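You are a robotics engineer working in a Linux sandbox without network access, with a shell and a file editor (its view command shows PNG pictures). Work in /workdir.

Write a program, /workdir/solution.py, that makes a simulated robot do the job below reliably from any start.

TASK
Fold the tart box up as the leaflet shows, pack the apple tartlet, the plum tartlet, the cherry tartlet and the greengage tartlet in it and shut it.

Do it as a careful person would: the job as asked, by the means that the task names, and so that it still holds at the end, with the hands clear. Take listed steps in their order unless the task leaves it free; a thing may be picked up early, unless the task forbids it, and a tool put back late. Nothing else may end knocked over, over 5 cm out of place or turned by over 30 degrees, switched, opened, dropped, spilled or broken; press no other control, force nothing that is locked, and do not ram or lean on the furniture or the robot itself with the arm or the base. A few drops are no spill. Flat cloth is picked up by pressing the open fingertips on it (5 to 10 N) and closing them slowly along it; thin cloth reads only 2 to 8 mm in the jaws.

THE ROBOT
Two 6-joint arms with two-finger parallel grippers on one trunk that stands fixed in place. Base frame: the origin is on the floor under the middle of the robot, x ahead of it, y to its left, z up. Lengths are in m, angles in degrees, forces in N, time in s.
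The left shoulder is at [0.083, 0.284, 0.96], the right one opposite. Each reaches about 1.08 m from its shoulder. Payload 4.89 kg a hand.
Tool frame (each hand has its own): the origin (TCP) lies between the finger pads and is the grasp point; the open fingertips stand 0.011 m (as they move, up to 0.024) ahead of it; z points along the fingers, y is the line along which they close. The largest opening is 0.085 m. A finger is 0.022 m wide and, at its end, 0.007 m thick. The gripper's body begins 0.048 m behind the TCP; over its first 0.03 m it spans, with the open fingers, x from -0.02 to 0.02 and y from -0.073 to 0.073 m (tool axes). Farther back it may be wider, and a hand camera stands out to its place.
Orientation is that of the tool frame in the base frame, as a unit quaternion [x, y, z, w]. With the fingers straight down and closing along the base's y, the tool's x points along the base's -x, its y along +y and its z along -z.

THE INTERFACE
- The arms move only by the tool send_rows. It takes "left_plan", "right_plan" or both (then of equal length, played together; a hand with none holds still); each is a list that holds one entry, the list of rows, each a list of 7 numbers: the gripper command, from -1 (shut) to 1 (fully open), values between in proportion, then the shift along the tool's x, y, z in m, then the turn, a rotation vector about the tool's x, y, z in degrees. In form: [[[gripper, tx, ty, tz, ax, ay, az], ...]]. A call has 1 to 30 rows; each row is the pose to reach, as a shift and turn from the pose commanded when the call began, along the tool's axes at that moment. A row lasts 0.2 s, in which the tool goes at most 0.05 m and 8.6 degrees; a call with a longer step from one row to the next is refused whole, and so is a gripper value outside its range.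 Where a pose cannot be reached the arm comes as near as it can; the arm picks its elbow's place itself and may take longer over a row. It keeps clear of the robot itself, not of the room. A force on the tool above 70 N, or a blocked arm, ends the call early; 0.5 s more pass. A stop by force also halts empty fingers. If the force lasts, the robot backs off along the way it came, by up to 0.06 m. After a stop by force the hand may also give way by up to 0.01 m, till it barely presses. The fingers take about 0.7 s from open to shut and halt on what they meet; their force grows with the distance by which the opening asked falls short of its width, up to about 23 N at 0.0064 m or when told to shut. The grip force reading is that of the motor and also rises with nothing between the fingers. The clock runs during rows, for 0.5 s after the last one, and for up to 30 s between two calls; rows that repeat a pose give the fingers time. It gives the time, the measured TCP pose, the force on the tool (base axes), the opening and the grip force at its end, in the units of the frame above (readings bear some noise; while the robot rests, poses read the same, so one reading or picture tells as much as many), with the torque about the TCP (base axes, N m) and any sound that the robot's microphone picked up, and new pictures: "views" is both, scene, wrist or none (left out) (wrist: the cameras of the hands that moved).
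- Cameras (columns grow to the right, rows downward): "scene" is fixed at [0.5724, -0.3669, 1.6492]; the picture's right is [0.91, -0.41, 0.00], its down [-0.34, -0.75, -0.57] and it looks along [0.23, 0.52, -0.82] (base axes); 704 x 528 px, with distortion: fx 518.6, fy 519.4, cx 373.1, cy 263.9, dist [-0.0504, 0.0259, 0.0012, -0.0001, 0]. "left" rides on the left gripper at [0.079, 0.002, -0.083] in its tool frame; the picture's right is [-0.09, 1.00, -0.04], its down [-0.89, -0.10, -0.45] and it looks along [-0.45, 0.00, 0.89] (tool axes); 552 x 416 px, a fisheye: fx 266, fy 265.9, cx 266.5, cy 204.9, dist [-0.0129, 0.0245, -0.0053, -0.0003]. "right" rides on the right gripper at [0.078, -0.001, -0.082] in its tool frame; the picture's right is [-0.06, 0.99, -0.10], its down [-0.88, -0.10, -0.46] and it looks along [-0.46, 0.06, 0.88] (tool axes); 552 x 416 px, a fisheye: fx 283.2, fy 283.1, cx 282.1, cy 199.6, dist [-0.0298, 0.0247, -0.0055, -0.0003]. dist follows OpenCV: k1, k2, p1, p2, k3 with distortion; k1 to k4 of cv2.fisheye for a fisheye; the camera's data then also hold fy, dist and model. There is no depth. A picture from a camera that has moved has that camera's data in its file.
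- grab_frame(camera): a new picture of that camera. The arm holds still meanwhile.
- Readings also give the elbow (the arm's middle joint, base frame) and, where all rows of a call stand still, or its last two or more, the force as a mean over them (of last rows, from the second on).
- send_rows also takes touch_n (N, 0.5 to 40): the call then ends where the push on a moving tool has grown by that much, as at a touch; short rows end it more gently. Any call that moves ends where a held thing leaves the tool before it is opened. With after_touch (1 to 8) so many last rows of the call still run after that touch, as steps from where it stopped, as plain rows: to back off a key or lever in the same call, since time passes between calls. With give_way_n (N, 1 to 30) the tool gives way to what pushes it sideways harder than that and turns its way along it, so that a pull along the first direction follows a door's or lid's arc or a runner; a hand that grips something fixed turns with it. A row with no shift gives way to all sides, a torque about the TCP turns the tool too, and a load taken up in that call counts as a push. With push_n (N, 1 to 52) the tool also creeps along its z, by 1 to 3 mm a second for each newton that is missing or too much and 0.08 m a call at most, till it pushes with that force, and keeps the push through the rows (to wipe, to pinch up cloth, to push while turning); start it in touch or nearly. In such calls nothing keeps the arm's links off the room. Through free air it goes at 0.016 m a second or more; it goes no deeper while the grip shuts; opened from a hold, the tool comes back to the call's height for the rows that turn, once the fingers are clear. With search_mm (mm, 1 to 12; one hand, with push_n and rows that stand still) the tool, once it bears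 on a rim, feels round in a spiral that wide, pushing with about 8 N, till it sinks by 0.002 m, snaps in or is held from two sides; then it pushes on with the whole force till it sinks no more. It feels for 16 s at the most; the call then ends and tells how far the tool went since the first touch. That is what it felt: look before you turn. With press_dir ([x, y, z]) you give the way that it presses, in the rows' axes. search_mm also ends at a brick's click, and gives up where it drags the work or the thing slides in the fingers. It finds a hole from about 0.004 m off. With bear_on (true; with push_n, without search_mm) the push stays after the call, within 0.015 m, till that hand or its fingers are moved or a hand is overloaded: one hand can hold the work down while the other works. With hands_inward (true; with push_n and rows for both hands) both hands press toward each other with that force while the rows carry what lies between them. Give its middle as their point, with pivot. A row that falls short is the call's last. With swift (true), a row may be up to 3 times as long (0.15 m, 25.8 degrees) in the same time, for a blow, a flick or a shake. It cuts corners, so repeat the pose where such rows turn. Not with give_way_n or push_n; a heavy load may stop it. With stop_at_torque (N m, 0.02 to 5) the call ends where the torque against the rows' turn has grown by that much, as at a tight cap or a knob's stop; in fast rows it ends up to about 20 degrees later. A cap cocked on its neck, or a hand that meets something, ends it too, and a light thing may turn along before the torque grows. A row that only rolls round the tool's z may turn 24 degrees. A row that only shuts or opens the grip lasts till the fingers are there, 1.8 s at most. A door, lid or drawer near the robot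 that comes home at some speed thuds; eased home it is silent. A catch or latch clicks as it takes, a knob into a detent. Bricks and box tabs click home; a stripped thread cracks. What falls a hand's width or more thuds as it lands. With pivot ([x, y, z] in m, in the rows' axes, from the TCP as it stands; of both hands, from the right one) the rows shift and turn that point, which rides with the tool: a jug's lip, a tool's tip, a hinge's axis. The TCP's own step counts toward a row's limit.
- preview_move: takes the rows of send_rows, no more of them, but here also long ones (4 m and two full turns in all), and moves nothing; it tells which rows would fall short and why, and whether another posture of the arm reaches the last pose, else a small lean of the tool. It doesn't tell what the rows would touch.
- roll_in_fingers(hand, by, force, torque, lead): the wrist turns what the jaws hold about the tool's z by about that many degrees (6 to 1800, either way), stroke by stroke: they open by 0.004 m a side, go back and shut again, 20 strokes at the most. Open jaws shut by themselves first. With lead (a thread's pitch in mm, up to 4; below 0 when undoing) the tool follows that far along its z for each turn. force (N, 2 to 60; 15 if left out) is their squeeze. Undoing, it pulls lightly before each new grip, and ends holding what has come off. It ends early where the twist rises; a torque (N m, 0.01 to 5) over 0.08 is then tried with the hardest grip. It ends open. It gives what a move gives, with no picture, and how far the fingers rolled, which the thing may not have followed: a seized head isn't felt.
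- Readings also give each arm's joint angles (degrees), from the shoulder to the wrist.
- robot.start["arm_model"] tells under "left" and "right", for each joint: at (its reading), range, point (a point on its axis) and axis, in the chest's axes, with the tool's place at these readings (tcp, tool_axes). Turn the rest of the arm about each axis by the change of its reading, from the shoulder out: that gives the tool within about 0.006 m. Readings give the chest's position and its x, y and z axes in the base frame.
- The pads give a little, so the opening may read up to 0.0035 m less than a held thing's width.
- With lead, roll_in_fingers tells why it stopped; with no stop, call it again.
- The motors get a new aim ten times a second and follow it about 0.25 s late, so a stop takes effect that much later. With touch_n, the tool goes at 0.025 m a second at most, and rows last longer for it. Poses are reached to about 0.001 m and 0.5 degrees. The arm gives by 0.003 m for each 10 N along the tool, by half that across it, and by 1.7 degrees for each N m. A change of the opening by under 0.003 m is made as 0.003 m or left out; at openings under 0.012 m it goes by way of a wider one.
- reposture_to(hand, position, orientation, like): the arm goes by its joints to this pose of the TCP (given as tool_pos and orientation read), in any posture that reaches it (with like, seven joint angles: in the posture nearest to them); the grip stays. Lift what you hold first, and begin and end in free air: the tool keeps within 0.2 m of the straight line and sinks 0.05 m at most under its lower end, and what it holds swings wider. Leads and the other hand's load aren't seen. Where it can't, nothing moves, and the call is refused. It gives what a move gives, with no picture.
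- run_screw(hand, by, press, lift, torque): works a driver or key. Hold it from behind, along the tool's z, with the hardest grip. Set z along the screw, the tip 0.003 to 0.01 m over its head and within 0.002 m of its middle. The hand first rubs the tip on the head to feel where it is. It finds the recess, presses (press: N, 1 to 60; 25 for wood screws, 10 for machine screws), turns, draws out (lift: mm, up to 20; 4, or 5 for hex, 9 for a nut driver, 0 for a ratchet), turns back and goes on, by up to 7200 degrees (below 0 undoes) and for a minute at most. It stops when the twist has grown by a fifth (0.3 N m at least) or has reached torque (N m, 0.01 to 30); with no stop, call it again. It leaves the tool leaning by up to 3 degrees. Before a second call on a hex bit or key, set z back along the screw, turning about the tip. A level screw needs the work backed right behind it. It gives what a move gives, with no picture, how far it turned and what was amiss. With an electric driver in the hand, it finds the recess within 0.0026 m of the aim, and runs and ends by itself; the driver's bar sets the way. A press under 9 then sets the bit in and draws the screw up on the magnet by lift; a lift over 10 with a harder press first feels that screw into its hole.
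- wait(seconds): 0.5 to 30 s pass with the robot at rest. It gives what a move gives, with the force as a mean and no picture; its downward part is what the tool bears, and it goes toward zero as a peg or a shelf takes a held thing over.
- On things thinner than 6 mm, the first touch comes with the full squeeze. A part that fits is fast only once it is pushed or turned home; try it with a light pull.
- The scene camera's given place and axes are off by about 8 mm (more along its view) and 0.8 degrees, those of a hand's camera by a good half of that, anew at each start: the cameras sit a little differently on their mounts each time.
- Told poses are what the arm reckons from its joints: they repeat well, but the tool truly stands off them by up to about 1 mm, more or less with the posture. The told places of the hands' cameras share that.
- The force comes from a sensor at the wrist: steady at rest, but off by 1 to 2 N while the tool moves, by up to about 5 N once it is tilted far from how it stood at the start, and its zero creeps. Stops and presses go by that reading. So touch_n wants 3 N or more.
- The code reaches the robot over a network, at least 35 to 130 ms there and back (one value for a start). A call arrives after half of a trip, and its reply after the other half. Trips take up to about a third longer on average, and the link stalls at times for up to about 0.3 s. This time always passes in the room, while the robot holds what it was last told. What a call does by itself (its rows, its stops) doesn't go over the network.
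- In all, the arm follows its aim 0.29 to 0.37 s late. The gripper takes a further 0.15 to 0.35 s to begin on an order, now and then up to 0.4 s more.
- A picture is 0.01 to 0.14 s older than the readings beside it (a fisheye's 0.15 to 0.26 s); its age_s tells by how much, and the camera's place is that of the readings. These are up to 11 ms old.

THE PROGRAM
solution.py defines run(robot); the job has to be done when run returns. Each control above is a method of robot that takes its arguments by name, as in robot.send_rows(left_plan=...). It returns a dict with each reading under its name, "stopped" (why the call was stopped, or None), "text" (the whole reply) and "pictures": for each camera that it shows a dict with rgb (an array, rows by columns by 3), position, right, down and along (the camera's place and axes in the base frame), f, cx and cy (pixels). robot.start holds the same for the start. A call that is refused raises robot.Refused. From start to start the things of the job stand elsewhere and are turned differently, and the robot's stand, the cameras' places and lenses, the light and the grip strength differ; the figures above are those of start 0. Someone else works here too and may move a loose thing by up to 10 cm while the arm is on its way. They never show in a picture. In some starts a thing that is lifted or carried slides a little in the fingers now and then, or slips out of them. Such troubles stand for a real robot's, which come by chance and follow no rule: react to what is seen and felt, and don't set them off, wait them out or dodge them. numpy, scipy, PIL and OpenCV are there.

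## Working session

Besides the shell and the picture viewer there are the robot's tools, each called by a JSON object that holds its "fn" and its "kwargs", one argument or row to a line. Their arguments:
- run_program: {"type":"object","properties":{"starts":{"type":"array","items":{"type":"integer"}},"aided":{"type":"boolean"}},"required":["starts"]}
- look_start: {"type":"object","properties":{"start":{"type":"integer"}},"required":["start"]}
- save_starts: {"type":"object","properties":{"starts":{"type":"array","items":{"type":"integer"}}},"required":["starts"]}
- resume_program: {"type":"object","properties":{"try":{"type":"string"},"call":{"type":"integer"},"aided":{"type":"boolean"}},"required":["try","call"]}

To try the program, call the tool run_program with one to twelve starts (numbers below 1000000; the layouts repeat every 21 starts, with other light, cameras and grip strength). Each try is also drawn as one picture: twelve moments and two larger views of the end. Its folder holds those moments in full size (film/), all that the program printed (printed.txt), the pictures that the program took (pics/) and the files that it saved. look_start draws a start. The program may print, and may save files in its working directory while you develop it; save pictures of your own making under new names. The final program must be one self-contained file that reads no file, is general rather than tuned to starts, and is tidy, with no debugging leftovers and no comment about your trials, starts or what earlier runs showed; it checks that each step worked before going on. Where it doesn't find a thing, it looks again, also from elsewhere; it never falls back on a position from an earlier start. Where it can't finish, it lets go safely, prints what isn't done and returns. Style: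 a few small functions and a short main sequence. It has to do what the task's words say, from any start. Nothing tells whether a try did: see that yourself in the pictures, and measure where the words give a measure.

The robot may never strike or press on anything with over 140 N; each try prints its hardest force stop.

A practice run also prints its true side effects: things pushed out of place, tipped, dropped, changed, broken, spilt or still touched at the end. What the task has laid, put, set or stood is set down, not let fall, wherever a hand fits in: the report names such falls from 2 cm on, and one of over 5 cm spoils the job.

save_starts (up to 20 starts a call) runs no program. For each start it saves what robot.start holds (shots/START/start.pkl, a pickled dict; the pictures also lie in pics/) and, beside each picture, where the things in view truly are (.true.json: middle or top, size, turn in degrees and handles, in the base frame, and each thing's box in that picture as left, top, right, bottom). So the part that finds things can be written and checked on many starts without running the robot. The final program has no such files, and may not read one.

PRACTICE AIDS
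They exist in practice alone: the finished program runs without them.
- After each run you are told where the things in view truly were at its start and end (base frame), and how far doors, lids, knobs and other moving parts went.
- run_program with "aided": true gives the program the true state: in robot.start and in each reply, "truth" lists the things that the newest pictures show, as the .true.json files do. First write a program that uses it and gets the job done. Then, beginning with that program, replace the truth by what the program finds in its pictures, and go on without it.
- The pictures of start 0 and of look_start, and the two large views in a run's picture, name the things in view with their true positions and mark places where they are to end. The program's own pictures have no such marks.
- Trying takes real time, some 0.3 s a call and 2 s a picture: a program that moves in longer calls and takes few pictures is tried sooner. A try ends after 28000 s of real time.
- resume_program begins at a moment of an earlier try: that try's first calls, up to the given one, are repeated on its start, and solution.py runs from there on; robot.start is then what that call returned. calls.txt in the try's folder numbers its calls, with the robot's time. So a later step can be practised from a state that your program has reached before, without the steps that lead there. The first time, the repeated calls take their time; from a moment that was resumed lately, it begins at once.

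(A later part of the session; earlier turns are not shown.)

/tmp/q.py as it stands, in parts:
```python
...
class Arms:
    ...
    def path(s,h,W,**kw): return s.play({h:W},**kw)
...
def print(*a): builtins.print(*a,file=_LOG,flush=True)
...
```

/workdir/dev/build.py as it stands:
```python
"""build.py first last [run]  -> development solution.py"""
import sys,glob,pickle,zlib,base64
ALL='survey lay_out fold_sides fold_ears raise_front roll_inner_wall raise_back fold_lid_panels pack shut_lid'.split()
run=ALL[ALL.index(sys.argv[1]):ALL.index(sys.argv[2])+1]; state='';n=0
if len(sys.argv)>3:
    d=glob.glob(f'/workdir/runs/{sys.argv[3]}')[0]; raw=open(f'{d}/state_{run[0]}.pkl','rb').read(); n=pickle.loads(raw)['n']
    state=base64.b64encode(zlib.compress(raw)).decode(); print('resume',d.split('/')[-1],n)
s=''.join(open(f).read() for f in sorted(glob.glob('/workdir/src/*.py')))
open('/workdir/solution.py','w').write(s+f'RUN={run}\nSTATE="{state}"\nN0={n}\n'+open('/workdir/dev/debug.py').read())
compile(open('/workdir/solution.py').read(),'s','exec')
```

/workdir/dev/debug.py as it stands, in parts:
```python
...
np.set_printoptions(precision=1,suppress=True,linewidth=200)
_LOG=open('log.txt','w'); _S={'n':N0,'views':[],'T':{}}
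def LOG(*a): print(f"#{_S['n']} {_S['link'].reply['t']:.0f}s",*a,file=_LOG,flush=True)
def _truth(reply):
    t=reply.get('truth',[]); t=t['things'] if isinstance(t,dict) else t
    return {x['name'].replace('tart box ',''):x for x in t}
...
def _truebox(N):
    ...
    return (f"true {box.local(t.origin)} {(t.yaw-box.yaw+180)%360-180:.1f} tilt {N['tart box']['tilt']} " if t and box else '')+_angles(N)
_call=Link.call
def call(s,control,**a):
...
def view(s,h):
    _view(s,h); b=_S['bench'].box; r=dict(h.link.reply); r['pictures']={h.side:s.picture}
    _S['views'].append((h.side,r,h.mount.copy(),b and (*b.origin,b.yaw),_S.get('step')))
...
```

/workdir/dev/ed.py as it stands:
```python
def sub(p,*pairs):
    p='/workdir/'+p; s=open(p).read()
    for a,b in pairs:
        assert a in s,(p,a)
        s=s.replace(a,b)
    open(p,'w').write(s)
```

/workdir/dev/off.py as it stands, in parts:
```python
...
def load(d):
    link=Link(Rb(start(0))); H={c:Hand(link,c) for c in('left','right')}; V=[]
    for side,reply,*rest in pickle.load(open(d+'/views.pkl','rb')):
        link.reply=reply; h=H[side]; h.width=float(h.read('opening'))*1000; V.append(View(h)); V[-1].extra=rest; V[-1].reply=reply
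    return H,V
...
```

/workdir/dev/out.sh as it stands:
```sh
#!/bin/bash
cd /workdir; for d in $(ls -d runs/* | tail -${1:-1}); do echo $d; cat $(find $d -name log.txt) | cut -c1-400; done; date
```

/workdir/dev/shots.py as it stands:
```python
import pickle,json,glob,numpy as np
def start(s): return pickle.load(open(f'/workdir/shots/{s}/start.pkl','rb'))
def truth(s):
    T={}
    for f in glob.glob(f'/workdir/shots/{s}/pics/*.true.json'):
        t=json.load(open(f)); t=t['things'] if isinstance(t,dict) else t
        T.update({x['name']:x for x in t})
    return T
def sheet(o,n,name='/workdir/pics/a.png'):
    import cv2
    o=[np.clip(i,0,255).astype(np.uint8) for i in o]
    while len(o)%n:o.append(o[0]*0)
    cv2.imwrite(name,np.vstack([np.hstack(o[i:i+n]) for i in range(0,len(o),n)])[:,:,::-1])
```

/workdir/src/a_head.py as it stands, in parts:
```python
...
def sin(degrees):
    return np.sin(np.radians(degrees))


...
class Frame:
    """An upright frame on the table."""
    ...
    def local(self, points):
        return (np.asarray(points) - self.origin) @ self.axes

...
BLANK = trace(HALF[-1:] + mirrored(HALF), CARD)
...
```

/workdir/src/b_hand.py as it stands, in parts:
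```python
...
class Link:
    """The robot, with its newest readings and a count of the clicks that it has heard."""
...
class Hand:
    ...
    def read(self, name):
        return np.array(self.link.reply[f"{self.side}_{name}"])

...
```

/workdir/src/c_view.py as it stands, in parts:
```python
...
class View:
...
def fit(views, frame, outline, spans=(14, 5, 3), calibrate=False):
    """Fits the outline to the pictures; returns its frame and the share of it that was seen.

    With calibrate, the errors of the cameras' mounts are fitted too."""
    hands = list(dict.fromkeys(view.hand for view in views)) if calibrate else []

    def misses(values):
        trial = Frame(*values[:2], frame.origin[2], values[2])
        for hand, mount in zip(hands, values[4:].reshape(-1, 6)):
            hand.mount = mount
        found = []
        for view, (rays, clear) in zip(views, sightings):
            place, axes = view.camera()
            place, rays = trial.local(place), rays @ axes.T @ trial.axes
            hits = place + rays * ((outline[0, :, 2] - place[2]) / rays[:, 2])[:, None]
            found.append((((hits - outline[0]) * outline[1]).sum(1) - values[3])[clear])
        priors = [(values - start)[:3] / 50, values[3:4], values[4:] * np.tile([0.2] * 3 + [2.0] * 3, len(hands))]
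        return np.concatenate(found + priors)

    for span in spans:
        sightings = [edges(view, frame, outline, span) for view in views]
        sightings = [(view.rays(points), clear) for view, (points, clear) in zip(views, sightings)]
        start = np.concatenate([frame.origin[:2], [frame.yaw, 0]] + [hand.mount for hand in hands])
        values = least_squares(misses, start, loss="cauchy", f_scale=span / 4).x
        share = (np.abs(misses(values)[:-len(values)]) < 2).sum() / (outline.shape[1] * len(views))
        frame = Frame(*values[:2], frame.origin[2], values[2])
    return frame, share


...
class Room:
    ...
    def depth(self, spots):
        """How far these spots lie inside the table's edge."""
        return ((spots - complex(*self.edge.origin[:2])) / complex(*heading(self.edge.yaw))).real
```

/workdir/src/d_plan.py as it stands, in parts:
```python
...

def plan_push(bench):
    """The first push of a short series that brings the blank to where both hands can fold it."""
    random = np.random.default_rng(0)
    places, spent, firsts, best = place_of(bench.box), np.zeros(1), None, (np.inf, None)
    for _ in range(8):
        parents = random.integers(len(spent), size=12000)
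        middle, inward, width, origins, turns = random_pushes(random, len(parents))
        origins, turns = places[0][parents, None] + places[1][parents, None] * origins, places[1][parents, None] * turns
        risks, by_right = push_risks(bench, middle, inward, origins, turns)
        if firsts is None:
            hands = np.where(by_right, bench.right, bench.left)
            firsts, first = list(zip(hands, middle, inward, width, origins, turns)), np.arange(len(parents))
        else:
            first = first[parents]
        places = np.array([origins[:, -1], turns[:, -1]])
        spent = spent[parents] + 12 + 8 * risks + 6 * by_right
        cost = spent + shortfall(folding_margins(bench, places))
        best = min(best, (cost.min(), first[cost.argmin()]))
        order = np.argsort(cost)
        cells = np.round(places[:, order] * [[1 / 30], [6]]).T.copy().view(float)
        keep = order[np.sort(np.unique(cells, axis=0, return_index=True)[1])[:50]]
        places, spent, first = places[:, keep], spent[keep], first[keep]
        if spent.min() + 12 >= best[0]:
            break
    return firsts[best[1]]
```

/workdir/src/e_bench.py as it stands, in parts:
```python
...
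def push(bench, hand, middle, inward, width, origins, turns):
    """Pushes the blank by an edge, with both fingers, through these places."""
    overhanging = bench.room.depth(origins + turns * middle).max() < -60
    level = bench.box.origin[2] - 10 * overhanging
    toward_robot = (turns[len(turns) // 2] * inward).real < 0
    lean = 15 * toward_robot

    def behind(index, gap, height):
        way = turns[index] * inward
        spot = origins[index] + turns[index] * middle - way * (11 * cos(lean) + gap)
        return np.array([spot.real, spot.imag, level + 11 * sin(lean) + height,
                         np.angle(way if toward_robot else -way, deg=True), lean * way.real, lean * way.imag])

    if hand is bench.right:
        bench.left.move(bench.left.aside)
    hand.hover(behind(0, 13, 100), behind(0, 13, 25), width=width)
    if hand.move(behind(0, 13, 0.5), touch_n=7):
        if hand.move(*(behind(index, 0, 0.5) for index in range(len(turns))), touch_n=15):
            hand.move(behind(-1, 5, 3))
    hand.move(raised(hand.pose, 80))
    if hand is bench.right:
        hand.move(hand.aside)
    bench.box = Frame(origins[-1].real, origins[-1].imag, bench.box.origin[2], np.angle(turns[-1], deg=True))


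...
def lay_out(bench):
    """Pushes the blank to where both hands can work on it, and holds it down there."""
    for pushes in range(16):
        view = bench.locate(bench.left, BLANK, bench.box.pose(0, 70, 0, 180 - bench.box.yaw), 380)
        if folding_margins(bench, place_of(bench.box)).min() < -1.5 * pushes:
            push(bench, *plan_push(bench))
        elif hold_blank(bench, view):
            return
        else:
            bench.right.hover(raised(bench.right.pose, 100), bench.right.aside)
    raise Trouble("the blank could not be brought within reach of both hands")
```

```bash
cd /workdir && dev/out.sh | cut -c1-210; cat dev/off.py
```

```text
runs/066_start3
#241 502s tipped r cmd [ 45.  -61.8  60.2] meas [ 44.9 -61.7  62.7] F [-1.  -2.2  4.8] w 0.0 true [0.  0.6 0.1] 0.1 tilt 0 FW=91 IW=9 LBE=86 LFE=97 LS=85 RBE=87 RFE=98 RS=84 WT=64
#244 509s taken l cmd [  0.  -42.8  57.3] meas [  0.8 -42.8  58.1] F [0.3 0.8 3.5] w 0.0 
#248 517s roll l cmd [ -0.  -47.8  35.3] meas [  0.5 -47.1  36.2] F [0.8 1.3 4.2] w 0.0 
#249 519s roll l cmd [ -0.  -53.8  23.3] meas [  0.7 -52.9  23.7] F [0.7 2.7 3.5] w 0.0 
#250 521s roll l cmd [  0.  -62.8  14.3] meas [  0.8 -61.4  14.9] F [0.3 4.5 3.5] w 0.0 
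#251 522s roll l cmd [ -0.  -70.8   9.3] meas [  1.5 -65.6  12.8] F [ 0.  13.7 10.5] w 0.0 
#252 524s roll l cmd [  0.  -78.8   5.3] meas [  1.7 -74.9   7.8] F [ 1.5 11.3  6.4] w 0.0 
#257 530s seated l cmd [ -0.  -82.7  -7. ] meas [  2.2 -75.3   5.8] F [-3.9 19.4 30.2] w 0.0 true [ 1.6 -6.5  0.1] -0.1 tilt 0 FW=90 IW=106 LBE=86 LFE=90 LS=90 RBE=87 RFE=90 RS=89 WT=69
#260 535s pinned l cmd [ -0.  -73.1  -7. ] meas [  2.8 -70.    6.3] F [-2.8  9.4 31.3] w 0.0 true [ 2.2 -1.2  0.1] -0.3 tilt 0 FW=90 IW=105 LBE=86 LFE=90 LS=89 RBE=87 RFE=90 RS=88 WT=70
#264 540s latch r cmd [-48.  -79.   47.2] meas [-47.9 -79.1  57. ] F [-4.8 -3.  19.1] w 0.0 
#267 545s latch r cmd [-48.  -79.   36.8] meas [-47.1 -79.3  56.6] F [-9.8 -6.7 39.7] w 0.0 
#269 548s latch r cmd [-48.  -79.   29.1] meas [-46.5 -79.2  56.3] F [-11.5  -8.   55.5] w 0.0 
#274 559s roll l cmd [ -0.  -70.8   9.3] meas [  0.2 -71.    8.9] F [ 0.2  1.3 -0.1] w 0.0 
#275 561s roll l cmd [  0.  -78.8   5.3] meas [  1.1 -75.2   7.3] F [-1.3 11.7  4.9] w 0.0 
#279 565s seated l cmd [ -0.  -82.6  -6.7] meas [  1.6 -76.1   5.9] F [-6.7 18.5 29.4] w 0.0 true [ 1.9 -6.6  0.1] -0.1 tilt 0 FW=90 IW=107 LBE=86 LFE=90 LS=89 RBE=87 RFE=91 RS=88 WT=69
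#282 569s pinned l cmd [ -0.  -72.7  -6.7] meas [  3. -70.   6.] F [-1.8  7.3 27.5] w 0.0 true [ 3.  -0.   0.1] 0.1 tilt 0 FW=90 IW=106 LBE=86 LFE=90 LS=89 RBE=87 RFE=90 RS=88 WT=70
#286 575s latch r cmd [-48.  -79.   47.4] meas [-47.9 -78.8  56.6] F [-4.3 -1.9 19.7] w 0.0 
#288 578s latch r cmd [-48.  -79.   38.3] meas [-47.1 -79.5  56.9] F [-8.2 -4.6 38.8] w 0.0 
#290 580s latch r cmd [-48.  -79.   29.8] meas [-46.9 -79.1  56.8] F [-11.   -7.   56.2] w 0.0 
#295 592s roll l cmd [ -0.  -70.8   9.3] meas [  0.5 -70.7   8.4] F [ 0.4  0.7 -0.6] w 0.0 
#296 594s roll l cmd [  0.  -78.8   5.3] meas [  1.5 -75.3   7.7] F [-0.3 11.1  6. ] w 0.0 
#300 598s seated l cmd [ -0.  -82.9  -7.6] meas [  1.9 -77.8   5.9] F [-5.4 17.  29.4] w 0.0 true [ 3.4 -5.5  0.1] -0.4 tilt 0 FW=90 IW=109 LBE=86 LFE=90 LS=89 RBE=87 RFE=90 RS=88 WT=71
#303 602s pinned l cmd [ -0.  -72.   -7.6] meas [  2.8 -70.    5.9] F [-0.7  7.6 28.7] w 0.0 true [4.3 2.3 0.1] -0.3 tilt 0 FW=90 IW=105 LBE=86 LFE=90 LS=89 RBE=87 RFE=90 RS=89 WT=75
#305 605s    > ['heard: click, click']
#307 608s latch r cmd [-48.  -79.   47.1] meas [-47.7 -78.7  55.7] F [-4.8 -1.6 18.3] w 0.0 
#309 611s latch r cmd [-48.  -79.   37.4] meas [-47.6 -78.3  55. ] F [-10.5  -3.   38.7] w 0.0 
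#312 615s latch r cmd [-48.  -79.   28.6] meas [-47.5 -78.1  54.7] F [-15.3  -5.5  55.7] w 0.0 
#317 624s == done roll_inner_wall true [3.9 2.4 0.1] -0.4 tilt 0 FW=89 IW=91 LBE=86 LFE=90 LS=89 RBE=87 RS=89 WT=88
#319 631s locate [698.9  77.  741.4] 5.4 moved [4.5 2.3] -0.1 share 0.95 true [-0.7  0.2  0.1] -0.1 tilt 0 IW=91 LBE=86 LS=89 RBE=87 RS=89 WT=88
#322 638s pinch r cmd [-79.  12.  32.] meas [-79.4  12.2  32.3] F [ 0.5 -0.8  0.1] w 2.8 
#326 645s locate [730.8  79.7 741.4] 4.1 moved [0.2 0.7] 0.6 share 0.94 true [-0.7 -0.   0.1] -0.1 tilt 0 FW=89 IW=91 LBE=86 LS=90 RBE=87 RS=89 WT=88
#333 661s front r cmd [  0.  -88.4  33.3] meas [ -0.1 -89.1  33.5] F [ 0.2 -3.   1.1] w 0.0 
#336 669s back up r cmd [ -0.  120.5 171. ] meas [ -0.1 121.2 173.3] F [1.6 0.4 2.3] w 0.0 true [-0.8 84.6 84.1] -0.4 tilt 90 BW=90 FW=90 IW=91 LBE=90 LFE=90 LS=90 RBE=90 RS=89 WT=88
#340 677s released l cmd [ -0.1 119.4   6.6] meas [ -0.  119.5   6.6] F [ 0.5 -3.5 44.5] w 0.0 true [-0.7 16.4 50.1] -0.1 tilt 36 BW=36 FW=89 IW=91 LBE=85 LFE=90 RBE=86 WT=88
#343 683s == done raise_back true [-2.7 15.2 49.1] -0.1 tilt 35 BW=35 FW=89 IW=91 LBE=85 LFE=90 LS=90 RBE=86 RS=89 WT=88
#350 699s lid down r cmd [  0.5 177.9   4.6] meas [  0.5 177.9   4.6] F [ 1.4 -0.2 43.9] w 0.0 true [-2.7 15.6 49.1] -0.4 tilt 35 BW=35 IW=91 LBE=85 LS=90 RBE=86 RS=89
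#351 702s locate [729.5  79.  741.4] 4.3 moved [-1.3 -0.6] 0.2 share 1.0 true [-1.3 16.1 49.1] -0.6 tilt 35 BW=35 FW=89 IW=91 LBE=85 LS=90 RBE=86 RS=89 WT=88
#353 706s down l cmd [57.   0.  -2.5] meas [56.9  0.3 -0. ] F [-1.1  0.4  4.7] w 0.0 
#355 710s edge l cmd [43.3  0.  -2.5] meas [47.1  0.4  0.2] F [11.3 -2.3  2.3] w 0.0 
#356 713s lifted l cmd [23.8 -0.  27. ] meas [29.3  0.9 32.8] F [12.6 -0.   7. ] w 0.0 
#361 727s over l cmd [-24.9  -0.   16. ] meas [-24.5  -0.3  17.7] F [1.2 1.  3.2] w 0.0 true [-1.3 16.1 49.1] 0.1 tilt 35 BW=35 FW=89 IW=91 LBE=85 LS=90 RBE=86 RLW=151 RS=89 WT=88
#364 733s down l cmd [57.   0.  -2.5] meas [56.8 -0.1 -2.5] F [ 0.5 -0.7 -0.8] w 0.0 
#367 738s edge l cmd [44.8  0.  -0.5] meas [49.1  0.1 -0.6] F [11.6  0.5  2.6] w 0.0 
#368 741s lifted l cmd [25.6 -0.  26.5] meas [30.9 -0.1 31.9] F [18.5  0.1 15.5] w 0.0 
#373 755s over l cmd [-24.9  -0.   16. ] meas [-25.2   0.1  17.1] F [1.1 0.9 2.4] w 0.0 true [-1.3 16.4 49.1] -0.3 tilt 35 BW=35 FW=89 IW=91 LBE=85 LLW=152 LS=90 RBE=86 RLW=88 RS=89 WT=88
#377 764s down l cmd [58.  -0.  -2.5] meas [57.6  0.2  0.2] F [-0.7  0.4  5.8] w 0.0 
#379 768s edge l cmd [44.7 -0.  -2.5] meas [48.6 -0.7 -0.1] F [10.6  1.   5.3] w 0.0 
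#380 771s lifted l cmd [24.8 -0.  27.7] meas [30.4 -0.9 33.2] F [13.   2.7  9.3] w 0.0 
#385 784s over l cmd [-10.8  -0.   32.8] meas [-10.9   0.6  34. ] F [ 2.4 -0.8  0.7] w 0.0 true [-1.3 16.4 49.1] -0.3 tilt 35 BW=35 FW=89 IW=91 LBE=85 LLW=89 LS=90 LF=117 RBE=86 RLW=88 RS=89 WT=88
#387 787s flap l cmd [ -2.4 318.2  79.5] meas [ -3.5 318.1  79.3] F [ 0.2  0.5 -1.4] w 0.0 true [-1.3 16.4 49.1] -0.3 tilt 35 BW=35 FW=89 IW=91 LBE=85 LLW=89 LS=90 LF=68 RBE=86 RLW=88 RS=89 WT=88
#398 805s repressed r cmd [  0.  -80.   31.6] meas [  0.8 -79.3  54.8] F [-10.5  -1.2  43.7] w 0.0 true [-1.3 -0.1  0.1] -0.2 tilt 0 BW=37 FW=90 IW=88 LBE=86 LLW=89 LS=90 LF=68 RBE=86 RLW=88 RS=90 WT=93
#400 806s == done fold_lid_panels true [-1.3 -0.1  0.1] -0.2 tilt 0 BW=37 FW=90 IW=87 LBE=86 LLW=89 LS=90 LF=68 RBE=86 RLW=88 RS=90 WT=92
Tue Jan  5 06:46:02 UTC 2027
import sys,time,glob,os; sys.path.insert(0,'/workdir/dev')
from shots import *
exec(''.join(open(f).read() for f in sorted(glob.glob('/workdir/src/*.py'))))
np.set_printoptions(precision=1,suppress=True,linewidth=200)
class Rb:
    def __init__(s,st): s.start=st
def load(d):
    link=Link(Rb(start(0))); H={c:Hand(link,c) for c in('left','right')}; V=[]
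    for side,reply,*rest in pickle.load(open(d+'/views.pkl','rb')):
        link.reply=reply; h=H[side]; h.width=float(h.read('opening'))*1000; V.append(View(h)); V[-1].extra=rest; V[-1].reply=reply
    return H,V
def true(V):
    T={}
    for v in V:
        t=v.reply.get('truth',[]); t=t['things'] if isinstance(t,dict) else t
        T.update({x['name']:x for x in t})
    return T
def draw(V,z,room=None,marks=()):
    G=grid((400,1200),(-550,850),z,3)
    im=np.zeros(G.shape)
    for v in V:
        c=v.colours(G); m=~np.isnan(c[...,0])&((G[...,1]>0)==(v.hand.side=='left')); im[m]=c[m]
    im=im.astype(np.uint8)
    if room:
        c=room.clearance(G[...,0]+1j*G[...,1]); im[(c<=0)&(c>-8)]=(0,255,255)
        marks=list(marks)+[(room.edge.world([[0,y,0] for y in range(-600,600,25)]),(255,255,0))]
    for P,c in marks:
        for q in P: cv2.circle(im,(int((q[1]+550)/3),int((q[0]-400)/3)),1,c,-1)
    return im[::-1,::-1].copy()
```

```bash
cd /workdir && python - <<'E'
import sys; sys.path.insert(0,'dev')
from ed import sub
sub('src/c_view.py',("""        priors = [(values - start)[:3] / 50, values[3:4], values[4:] * np.tile([0.2] * 3 + [2.0] * 3, len(hands))]
        return np.concatenate(found + priors)
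""","""        return np.concatenate(found)

    def costs(values):
        found = misses(values) * 4 / span
        return np.r_[np.sign(found) * np.sqrt(np.log1p(found ** 2)) * span / 4, (values - usual) / spread]
"""),
("""    hands = list(dict.fromkeys(view.hand for view in views)) if calibrate else []
""","""    hands = list(dict.fromkeys(view.hand for view in views)) if calibrate else []
    usual = np.r_[frame.origin[:2], frame.yaw, 0, np.zeros(6 * len(hands))]
    spread = [100, 100, 100, 1] + [5, 5, 5, 0.5, 0.5, 0.5] * len(hands)
"""),
("""        values = least_squares(misses, start, loss="cauchy", f_scale=span / 4).x
        share = (np.abs(misses(values)[:-len(values)]) < 2).sum()""","""        values = start + least_squares(lambda change: costs(start + change), np.zeros(len(start))).x
        share = (np.abs(misses(values)) < 2).sum()"""))
E
cat > dev/t9.py <<'E'
from off import *
def NOTE(*a): pass
exec(open('/workdir/dev/debug.py').read().split('_call=Link.call')[0].replace("_LOG=open('log.txt','w');","_LOG=sys.stdout;"))
for d in sorted(glob.glob('/workdir/runs/061_*')):
    H,V=load(d); S=[v for v in V if v.extra[2]=='survey']
    N={}
    for v in S: N.update(_truth(v.reply))
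    t=_truebox(N); t0=time.time()
    f,share=fit(S,Frame(t.origin[0]+3,t.origin[1]-4,t.origin[2],t.yaw+.5),BLANK,calibrate=True)
    out=[d[-7:],f.local(t.origin)[:2],round(share,2),H['left'].mount,H['right'].mount,round(time.time()-t0,1)]
    L=[v for v in V if v.extra[2]=='lay_out']
    if len(L)>=5:
        L=L[-5:-1]; N={}
        for v in L: N.update(_truth(v.reply))
        t=_truebox(N); f,share=fit(L,Frame(t.origin[0]+2,t.origin[1]-2,t.origin[2],t.yaw),BLANK,calibrate=True)
        out+=['|',f.local(t.origin)[:2],round(share,2)]
    print(*out)
E
cd dev && python t9.py
```

```text
Traceback (most recent call last):
  File "/workdir/dev/t9.py", line 3, in <module>
    exec(open('/workdir/dev/debug.py').read().split('_call=Link.call')[0].replace("_LOG=open('log.txt','w');","_LOG=sys.stdout;"))
    ~~~~^^^^^^^^^^^^^^^^^^^^^^^^^^^^^^^^^^^^^^^^^^^^^^^^^^^^^^^^^^^^^^^^^^^^^^^^^^^^^^^^^^^^^^^^^^^^^^^^^^^^^^^^^^^^^^^^^^^^^^^^^^
  File "<string>", line 5, in <module>
NameError: name 'N0' is not defined
```

```bash
cd /workdir/dev && sed -i 's/^def NOTE.*/N0=0\ndef NOTE(*a): pass/' t9.py && python t9.py; cd ..; grep -h calib runs/061_start{10,11,12,3}/log.txt
```

```text
start10 [ 0.6 10.3] 0.73 [-0.1 -2.8  1.3 -0.1  0.2 -0.2] [-1.8  4.9 -0.4  0.4 -0.2  0.2] 0.2 | [0.8 1. ] 0.75
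start11 [ 1.1 -3.5] 0.89 [-2.7 -1.9 -9.1 -0.3 -0.4 -0.4] [ 2.7  4.1  4.6  0.3 -0.  -0.4] 0.2 | [-0.3  0.1] 0.7
start12 [-1.3  0.3] 0.76 [-1.2  1.8  1.8  0.3 -0.3  0.1] [ 1.6  4.   6.6 -0.7  0.3 -0.5] 0.1 | [-0.1 -0.4] 0.75
start14 [3.3 6.3] 0.76 [-0.  -2.8  4.1  0.6 -0.   0.4] [ 3.1 -9.9 -5.8  0.5 -0.3  0.5] 0.2
start17 [-1.  2.] 0.72 [ 1.4 -1.3 -6.3  0.2 -0.2 -0. ] [-1.3  4.9 -0.8 -0.1 -0.8 -0.1] 0.1 | [-0.8  0.3] 0.69
start19 [0.2 3.5] 0.73 [-2.2  5.2 -3.9 -0.3 -0.   0.1] [ 2.7  4.1 -3.7 -0.3 -0.1 -0.2] 0.1 | [-0.4  0. ] 0.7
start20 [-0.2  3.9] 0.75 [ 0.3 -2.  -1.7  0.1  0.3 -0. ] [ 0.2 -1.7  6.5  0.2 -0.3 -0. ] 0.1 | [-0.2  0.7] 0.7
_start3 [1.2 2.5] 0.88 [ 2.   4.3 -9.4  0.1  0.3  0.3] [-1.2  1.3  2.6 -0.2 -0.3  0.3] 0.1 | [-0.6  0.1] 0.73
_start4 [-0.9  2. ] 0.9 [ 1.3 -3.1 -7.2 -0.5 -0.5 -0.1] [-2.   5.  -7.4  0.1 -0.8  0. ] 0.1 | [-1.1  0.2] 0.76
_start6 [-0.4 -0.4] 0.89 [-0.8 -1.1  2.8 -0.2  0.2 -0.1] [ 1.8  1.8 -5.8  0.2  0.  -0.1] 0.2 | [-0.6  0.6] 0.71
_start7 [-0.4  3.4] 0.81 [-2.  -3.2  3.6 -0.  -0.3 -0.1] [ 0.9 -0.9 -2.5 -0.   0.6 -0.3] 0.2 | [-0.3  1.1] 0.77
_start9 [-0.9  2.6] 0.82 [ 6.2 -2.2 -7.6 -0.  -0.6 -0.3] [-4.1  1.5 -9.8  0.1 -0.5 -0.3] 0.2 | [-0.2  0.4] 0.69
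#9 30s calib 0.73 [ 0.  -3.9  1.3 -0.1  0.2 -0.3] [-1.9  4.5 -1.2  0.4 -0.3  0.2]
#20 62s calib 0.75 [ 9.9 -3.8  0.9  0.3  0.1 -0.3] [ 5.7  2.1 -1.6  0.5 -0.1  0.3]
#8 27s calib 0.89 [-3.7 -2.2 -9.2 -0.3 -0.3 -0.4] [ 1.7  4.4  4.7  0.4 -0.  -0.4]
#81 378s calib 0.7 [ 1.7 -2.6 -8.9 -0.2 -0.2 -0.8] [ 5.   5.3  6.7  0.6  0.3 -0.6]
#8 30s calib 0.76 [-1.4  1.8  1.9  0.3 -0.3  0.1] [ 1.4  3.9  6.6 -0.7  0.3 -0.5]
#13 47s calib 0.75 [-1.3  0.3  1.5  0.2 -0.2  0.1] [ 1.4  2.3  7.4 -0.6  0.4 -0.4]
#9 32s calib 0.88 [ 1.8  4.4 -9.6  0.1  0.3  0.3] [-1.4  1.2  2.5 -0.2 -0.3  0.3]
#34 115s calib 0.74 [ 3.   2.8 -9.6 -0.1  0.5  0.1] [-0.4  1.8  3.1 -0.2 -0.1  0.2]
```

```bash
cd /workdir && for s in 11 6; do sed -n '/edge \[/,/done lay_out/p' runs/061_start$s/log.txt | cut -c1-135 | sed 's/ true.*//'; done
```

```text
#8 27s edge [587.9 160.3 732.3] 1.0 board [1003.3 -230.1  732.3] 26
#9 27s == done survey
#10 32s locate [791.8 226.4 732.3] 173.2 moved [-0.3 -0.5] 0.0 share 1.0
#10 32s push left (-0-193.5j) (737-79j) 120 risk [0.] margins now [-489.7  145.   809.1   56.4  327.4 -155.8 -127.3]
#16 63s locate [736.2 -72.9 732.3] 137.1 moved [ 5.7 -1.8] 17.4 share 0.75
#16 63s push right (-117.5+230j) (710+12j) 87 risk [0.] margins now [-381.3   84.2  583.2   62.3  258.7    4.6   74.6]
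#24 97s locate [706.6 -35.4 732.3] 108.8 moved [-47.6   0.5] 21.8 share 0.56
#24 97s push left (-117.5+230j) (765+113j) 37 risk [0.] margins now [-296.5   55.2  382.6   73.5  285.4  -29.7   79.7]
#30 131s locate [706.4 -35.6 732.3] 108.8 moved [-135.4  -84. ] 72.3 share 0.63
#30 131s push left (-117.5+230j) (765+112j) 36 risk [0.] margins now [-296.4   55.1  382.    73.5  285.4  -29.5   79.9]
#36 165s locate [706.4 -35.6 732.3] 108.8 moved [-135.3  -84.1] 72.3 share 0.64
#36 165s push left (-117.5+230j) (765+112j) 36 risk [0.] margins now [-296.4   55.   381.9   73.5  285.4  -29.5   79.9]
#42 198s locate [706.6 -35.6 732.3] 108.8 moved [-135.1  -84.1] 72.4 share 0.63
#42 198s push left (-117.5+230j) (765+112j) 37 risk [0.] margins now [-296.5   55.2  382.7   73.5  285.3  -29.6   79.7]
#48 232s locate [706.3 -35.7 732.3] 108.8 moved [-135.5  -84. ] 72.3 share 0.64
#48 232s push left (-117.5+230j) (765+112j) 36 risk [0.] margins now [-296.4   55.   382.    73.5  285.5  -29.4   80. ]
#54 266s locate [706.5 -35.7 732.3] 108.8 moved [-135.1  -84.1] 72.3 share 0.64
#54 266s push left (-117.5+230j) (765+112j) 36 risk [0.] margins now [-296.4   55.2  382.4   73.5  285.3  -29.6   79.8]
#60 300s locate [706.6 -35.8 732.3] 108.8 moved [-135.3  -84.2] 72.3 share 0.64
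#60 300s push left (-117.5+230j) (737+91j) 41 risk [0.] margins now [-296.4   55.2  382.5   73.5  285.2  -29.5   79.9]
#66 332s locate [749.7  61.1 732.3] 39.3 moved [-10.  -30.9] -2.1 share 0.84
#66 332s push left (130-35j) (660+15j) 24 risk [0.] margins now [-88.  100.  131.9  46.6  79.9 -36.   58.7]
#72 349s locate [658.2  14.5 732.3] 24.9 moved [-2.3  0.1] 0.7 share 0.95
#72 349s push left (-117.5+230j) (689+35j) 3 risk [0.] margins now [-44.6   7.7  96.4  60.  111.5 108.9 181.1]
#78 365s locate [692.3  20.  732.3] 3.4 moved [  2.  -15.2] 0.2 share 1.0
#81 378s calib 0.7 [ 1.7 -2.6 -8.9 -0.2 -0.2 -0.8] [ 5.   5.3  6.7  0.6  0.3 -0.6]
#86 387s locate [691.8  25.7 732.3] 3.7 moved [-0.1  0.4] -0.1 share 0.69
#87 387s == done lay_out
#9 31s edge [720.  150.  735.8] 0.0 board [ 804.4 -244.6  735.8] 6
#10 31s == done survey
#11 35s locate [814.6 111.5 735.8] -0.4 moved [ 0.4 -0. ] 0.0 share 1.0
#11 35s push left (130+68j) (780+120j) 4 risk [0.] margins now [ 25.9  34.6  67.3  21.1 -60.    7.6  29.2]
#17 50s locate [780.3 116.3 735.8] 2.4 moved [ 0.1 -3.8] -1.7 share 1.0
#17 50s push left (-0-193.5j) (771+196j) 0 risk [0.] margins now [ 19.8   0.3 151.7  30.  -21.3  28.1  52.7]
#23 70s locate [775.5 198.2 735.8] 0.4 moved [4.3 2.3] 0.2 share 1.0
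#23 70s push left (130-68j) (768+197j) -1 risk [0.] margins now [ 25.7  -4.5 164.8 100.    0.4   1.9  12.3]
#29 85s locate [768.  198.1 735.8] -0.8 moved [-0.2  1.1] 0.4 share 1.0
#29 85s push left 337j (768+190j) -1 risk [0.] margins now [ 24.5 -12.  184.1 105.    6.2  12.9  19.7]
#35 104s locate [768.4 191.6 735.8] -0.7 moved [0.8 1.3] 0.0 share 1.0
#35 104s push left 337j (768+183j) 1 risk [0.] margins now [ 25.  -11.6 183.1 103.5   4.6  15.2  23.2]
#41 122s locate [769.6 183.3 735.8] 0.3 moved [1.9 0.6] -0.3 share 1.0
#41 122s push left (-0-193.5j) (769+192j) 0 risk [0.] margins now [ 26.2 -10.4 179.7  97.6   2.9  14.9  26.1]
#47 140s locate [768.7 193.9 735.8] 0.3 moved [-0.8  1.8] 0.1 share 1.0
#47 140s push left 337j (769+183j) 1 risk [0.] margins now [ 26.1 -11.3 182.  105.    6.1  10.5  20.5]
#53 158s locate [769.1 183.7 735.8] 1.0 moved [0.4 0.6] -0.4 share 1.0
#53 158s push left (-0-193.5j) (769+193j) 1 risk [0.] margins now [ 23.9 -10.9 180.4  96.7   4.3  12.5  25.4]
#59 176s locate [768.1 194.8 735.8] 1.1 moved [-0.7  2. ] 0.4 share 1.0
#62 189s calib 0.71 [-2.8 -1.7  3.1 -0.1  0.4 -0.5] [-0.9  1.9 -4.2  0.3  0.3 -0.4]
#67 198s locate [767.3 192.1 735.8] 1.6 moved [-0.5 -0.8] -0.0 share 0.66
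#68 198s == done lay_out
```

```bash
cd /workdir && python - <<'E'
import sys; sys.path.insert(0,'dev')
from ed import sub
sub('src/e_bench.py',("""    overhanging = bench.room.depth(origins + turns * middle).max() < -60
    level = bench.box.origin[2] - 10 * overhanging
""","""    fingers = middle + inward * np.add.outer([0, -35], [1j * (width / 2 + 7), -1j * (width / 2 + 7)]).ravel()
    overhang = -bench.room.depth(origins[:, None] + turns[:, None] * fingers).max(1)
    levels = bench.box.origin[2] - np.clip(overhang / 2 - 6, 0, 10)  # the card sags beyond the table's edge
"""),("level + 11 * sin(lean) + height","levels[index] + 11 * sin(lean) + height"),
("push(bench, *plan_push(bench))","push(bench, *plan_push(bench, np.random.default_rng(pushes)))"))
sub('src/d_plan.py',("def plan_push(bench):","def plan_push(bench, random):"),("    random = np.random.default_rng(0)\n",""))
E
python dev/build.py survey shut_lid
```

```text
(no output)
```

{"fn": "run_program", "kwargs": {
  "starts": [14,7,11,21,34,23,24,26,29,36,37,39],
  "aided": true
}}

```text
start 14: the program ran to its end; ended at 116 s after 47 calls; force stops 1, the hardest at 70 N; side effects: tart box is still touched; tart box left side is still touched; picture: runs/067_start14/film.png
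truly, at the start (base frame, m): tart box middle [0.768, 0.201, 0.734], turned -34.0 degrees; apple tartlet middle [0.653, -0.445, 0.755], turned -121.0 degrees; tart box inside top [0.769, 0.203, 0.736], turned -34.0 degrees; plum tartlet middle [0.707, -0.376, 0.755], turned -127.0 degrees; cherry tartlet middle [0.777, -0.382, 0.755], turned -75.0 degrees; greengage tartlet middle [0.772, -0.489, 0.755], turned -157.0 degrees; pastry board middle [0.738, -0.417, 0.739], turned -107.0 degrees; tart box left front ear middle [0.62, 0.17, 0.734], turned to -0.0 degrees (shut 90.0, open 0.0); tart box front wall middle [0.706, 0.111, 0.734], turned to -0.0 degrees (shut 90.0, open 0.0); tart box wall top middle [0.69, 0.087, 0.734], turned to -0.0 degrees (shut 90.0, open 0.0); tart box inner wall middle [0.674, 0.064, 0.734], turned to 0.0 degrees (shut 90.0, open 0.0); tart box left side middle [0.682, 0.261, 0.734], turned to -0.0 degrees (shut 90.0, open 0.0); tart box right front ear middle [0.792, 0.052, 0.734], turned to -0.0 degrees (shut 90.0, open 0.0); tart box left back ear middle [0.744, 0.351, 0.734], turned to 0.0 degrees (shut 90.0, open 0.0); tart box right side middle [0.855, 0.142, 0.734], turned to -0.0 degrees (shut 90.0, open 0.0); tart box back wall middle [0.83, 0.292, 0.734], turned to -0.0 degrees (shut 90.0, open 0.0)
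truly, at the end (base frame, m): tart box middle [0.731, 0.219, 0.734], turned -8.0 degrees; apple tartlet middle [0.653, -0.445, 0.755], turned -121.0 degrees; tart box inside top [0.732, 0.221, 0.736], turned -8.0 degrees; plum tartlet middle [0.707, -0.376, 0.755], turned -127.0 degrees; cherry tartlet middle [0.777, -0.382, 0.755], turned -75.0 degrees; greengage tartlet middle [0.772, -0.489, 0.755], turned -157.0 degrees; tart box left side middle [0.628, 0.233, 0.736], turned to 3.0 degrees (shut 90.0, open 0.0); tart box front wall middle [0.717, 0.111, 0.735], turned to 0.1 degrees (shut 90.0, open 0.0); tart box wall top middle [0.713, 0.082, 0.735], turned to -0.0 degrees (shut 90.0, open 0.0); tart box right front ear middle [0.802, 0.099, 0.759], turned to -8.8 degrees (shut 90.0, open 0.0); tart box right side middle [0.812, 0.209, 0.76], turned to 84.1 degrees (shut 90.0, open 0.0); tart box left front ear middle [0.613, 0.124, 0.736], turned to 0.0 degrees (shut 90.0, open 0.0); tart box inner wall middle [0.709, 0.054, 0.735], turned to -0.0 degrees (shut 90.0, open 0.0); tart box left back ear middle [0.642, 0.341, 0.736], turned to 0.0 degrees (shut 90.0, open 0.0); tart box back wall middle [0.746, 0.328, 0.734], turned to 0.0 degrees (shut 90.0, open 0.0); tart box right back ear middle [0.831, 0.316, 0.759], turned to -8.8 degrees (shut 90.0, open 0.0)
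truly, parts that move: tart box left front ear turns from 90 (shut) to 0 (open) degrees: -0 at the start, -0 to -0 on the way, 0 at the end; tart box front wall turns from 90 (shut) to 0 (open) degrees: -0 at the start, -0 to 0.1 on the way, 0.1 at the end; tart box wall top turns from 90 (shut) to 0 (open) degrees: -0 at the start, -0 to -0 on the way, -0 at the end; tart box inner wall turns from 90 (shut) to 0 (open) degrees: 0 at the start, 0 to 0 on the way, -0 at the end; tart box left side turns from 90 (shut) to 0 (open) degrees: -0 at the start, -0 to 4.2 on the way, 3 at the end; tart box right front ear turns from 90 (shut) to 0 (open) degrees: -0 at the start, -23.4 to -0 on the way, -8.8 at the end; tart box left back ear turns from 90 (shut) to 0 (open) degrees: 0 at the start, 0 to 0 on the way, 0 at the end; tart box right side turns from 90 (shut) to 0 (open) degrees: -0 at the start, -0 to 144.7 on the way, 84.1 at the end

start 7: the program ran to its end; ended at 793 s after 327 calls; force stops 0; side effects: greengage tartlet broken; picture: runs/067_start7/film.png
truly, at the start (base frame, m): tart box middle [0.757, 0.136, 0.75], turned 30.0 degrees; apple tartlet middle [0.98, -0.234, 0.771], turned 63.0 degrees; tart box inside top [0.756, 0.137, 0.751], turned 30.0 degrees; plum tartlet middle [0.997, -0.337, 0.771], turned 178.0 degrees; cherry tartlet middle [0.879, -0.252, 0.771], turned 62.0 degrees; greengage tartlet middle [0.879, -0.333, 0.771], turned -138.0 degrees; tart box left back ear middle [0.612, 0.179, 0.75], turned to 0.0 degrees (shut 90.0, open 0.0); tart box left side middle [0.666, 0.084, 0.75], turned to -0.0 degrees (shut 90.0, open 0.0); tart box left lid wing middle [0.567, 0.278, 0.75], turned to 0.0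 degrees (shut 90.0, open 0.0); tart box back wall middle [0.703, 0.231, 0.75], turned to -0.0 degrees (shut 90.0, open 0.0); tart box left front ear middle [0.72, -0.012, 0.75], turned to -0.0 degrees (shut 90.0, open 0.0); tart box lid middle [0.651, 0.322, 0.75], turned to -0.0 degrees (shut 90.0, open 0.0); tart box front wall middle [0.811, 0.04, 0.75], turned to -0.0 degrees (shut 90.0, open 0.0); tart box lid flap middle [0.602, 0.409, 0.75], turned to 0.0 degrees (shut 90.0, open 0.0); tart box right back ear middle [0.794, 0.282, 0.75], turned to 0.0 degrees (shut 90.0, open 0.0); tart box wall top middle [0.825, 0.015, 0.75], turned to -0.0 degrees (shut 90.0, open 0.0)
truly, at the end (base frame, m): tart box middle [0.725, 0.082, 0.75], turned 1.0 degrees; tart box inside top [0.725, 0.084, 0.751], turned 1.0 degrees; tart box lid middle [0.725, 0.089, 0.797], turned to 94.7 degrees (shut 90.0, open 0.0); tart box wall top middle [0.726, 0.001, 0.8], turned to 92.5 degrees (shut 90.0, open 0.0); tart box inner wall middle [0.726, 0.005, 0.775], turned to 86.7 degrees (shut 90.0, open 0.0); tart box right lid wing middle [0.8, 0.088, 0.777], turned to 88.0 degrees (shut 90.0, open 0.0); tart box lid flap middle [0.726, 0.009, 0.773], turned to 85.0 degrees (shut 90.0, open 0.0); tart box front wall middle [0.726, -0.002, 0.775], turned to 89.5 degrees (shut 90.0, open 0.0); tart box right side middle [0.804, 0.083, 0.775], turned to 89.7 degrees (shut 90.0, open 0.0); tart box left front ear middle [0.676, 0.0, 0.775], turned to 89.6 degrees (shut 90.0, open 0.0); tart box left lid wing middle [0.65, 0.085, 0.777], turned to 88.4 degrees (shut 90.0, open 0.0); tart box left side middle [0.646, 0.081, 0.775], turned to 89.7 degrees (shut 90.0, open 0.0); tart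 box right back ear middle [0.774, 0.164, 0.775], turned to 89.5 degrees (shut 90.0, open 0.0); tart box back wall middle [0.724, 0.167, 0.775], turned to 87.7 degrees (shut 90.0, open 0.0); tart box left back ear middle [0.673, 0.162, 0.775], turned to 89.5 degrees (shut 90.0, open 0.0); pastry board middle [0.95, -0.284, 0.754], turned 94.0 degrees
truly, parts that move: tart box left back ear turns from 90 (shut) to 0 (open) degrees: 0 at the start, -28.9 to 146.1 on the way, 89.5 at the end; tart box left side turns from 90 (shut) to 0 (open) degrees: -0 at the start, -0.2 to 147.1 on the way, 89.7 at the end; tart box left lid wing turns from 90 (shut) to 0 (open) degrees: 0 at the start, 0 to 150.7 on the way, 88.4 at the end; tart box back wall turns from 90 (shut) to 0 (open) degrees: -0 at the start, -0.2 to 90.5 on the way, 87.7 at the end; tart box left front ear turns from 90 (shut) to 0 (open) degrees: -0 at the start, -28.9 to 143.5 on the way, 89.6 at the end; tart box lid turns from 90 (shut) to 0 (open) degrees: -0 at the start, -0.4 to 94.7 on the way, 94.7 at the end; tart box front wall turns from 90 (shut) to 0 (open) degrees: -0 at the start, -0.1 to 91.3 on the way, 89.5 at the end; tart box lid flap turns from 90 (shut) to 0 (open) degrees: 0 at the start, 0 to 117.3 on the way, 85 at the end

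start 11: the program ran to its end; ended at 980 s after 382 calls; force stops 0; side effects: none; picture: runs/067_start11/film.png
truly, at the start (base frame, m): tart box middle [0.791, 0.231, 0.734], turned 173.0 degrees; apple tartlet middle [0.946, -0.165, 0.755], turned -161.0 degrees; tart box inside top [0.791, 0.229, 0.736], turned 173.0 degrees; plum tartlet middle [1.063, -0.243, 0.755], turned 142.0 degrees; cherry tartlet middle [1.013, -0.141, 0.755], turned -121.0 degrees; greengage tartlet middle [1.0, -0.286, 0.755], turned 115.0 degrees; tart box right side middle [0.687, 0.243, 0.734], turned to -0.0 degrees (shut 90.0, open 0.0); tart box right front ear middle [0.7, 0.352, 0.734], turned to -0.0 degrees (shut 90.0, open 0.0); tart box right back ear middle [0.674, 0.134, 0.734], turned to 0.0 degrees (shut 90.0, open 0.0); tart box front wall middle [0.804, 0.34, 0.734], turned to -0.0 degrees (shut 90.0, open 0.0); tart box wall top middle [0.807, 0.368, 0.734], turned to -0.0 degrees (shut 90.0, open 0.0); tart box inner wall middle [0.811, 0.397, 0.734], turned to 0.0 degrees (shut 90.0, open 0.0); tart box back wall middle [0.778, 0.122, 0.734], turned to -0.0 degrees (shut 90.0, open 0.0); tart box right lid wing middle [0.672, 0.026, 0.734], turned to 0.0 degrees (shut 90.0, open 0.0); tart box left side middle [0.895, 0.218, 0.734], turned to -0.0 degrees (shut 90.0, open 0.0); tart box left front ear middle [0.908, 0.327, 0.734], turned to -0.0 degrees (shut 90.0, open 0.0)
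truly, at the end (base frame, m): tart box middle [0.726, 0.025, 0.734], turned 2.0 degrees; tart box inside top [0.726, 0.026, 0.736], turned 2.0 degrees; cherry tartlet middle [0.758, 0.061, 0.745], turned -73.0 degrees; tart box lid middle [0.726, 0.032, 0.784], turned to 93.0 degrees (shut 90.0, open 0.0); tart box wall top middle [0.728, -0.056, 0.785], turned to 92.5 degrees (shut 90.0, open 0.0); tart box lid flap middle [0.728, -0.048, 0.763], turned to 86.7 degrees (shut 90.0, open 0.0); tart box right lid wing middle [0.801, 0.031, 0.765], turned to 88.7 degrees (shut 90.0, open 0.0); tart box inner wall middle [0.728, -0.053, 0.76], turned to 86.7 degrees (shut 90.0, open 0.0); tart box front wall middle [0.728, -0.06, 0.76], turned to 89.5 degrees (shut 90.0, open 0.0); tart box right side middle [0.805, 0.027, 0.76], turned to 89.7 degrees (shut 90.0, open 0.0); tart box left front ear middle [0.678, -0.058, 0.76], turned to 89.6 degrees (shut 90.0, open 0.0); tart box left lid wing middle [0.651, 0.026, 0.765], turned to 88.9 degrees (shut 90.0, open 0.0); tart box left side middle [0.647, 0.022, 0.76], turned to 89.7 degrees (shut 90.0, open 0.0); tart box back wall middle [0.724, 0.11, 0.76], turned to 87.5 degrees (shut 90.0, open 0.0); tart box left back ear middle [0.673, 0.104, 0.76], turned to 89.4 degrees (shut 90.0, open 0.0); pastry board middle [1.005, -0.223, 0.739], turned -154.0 degrees
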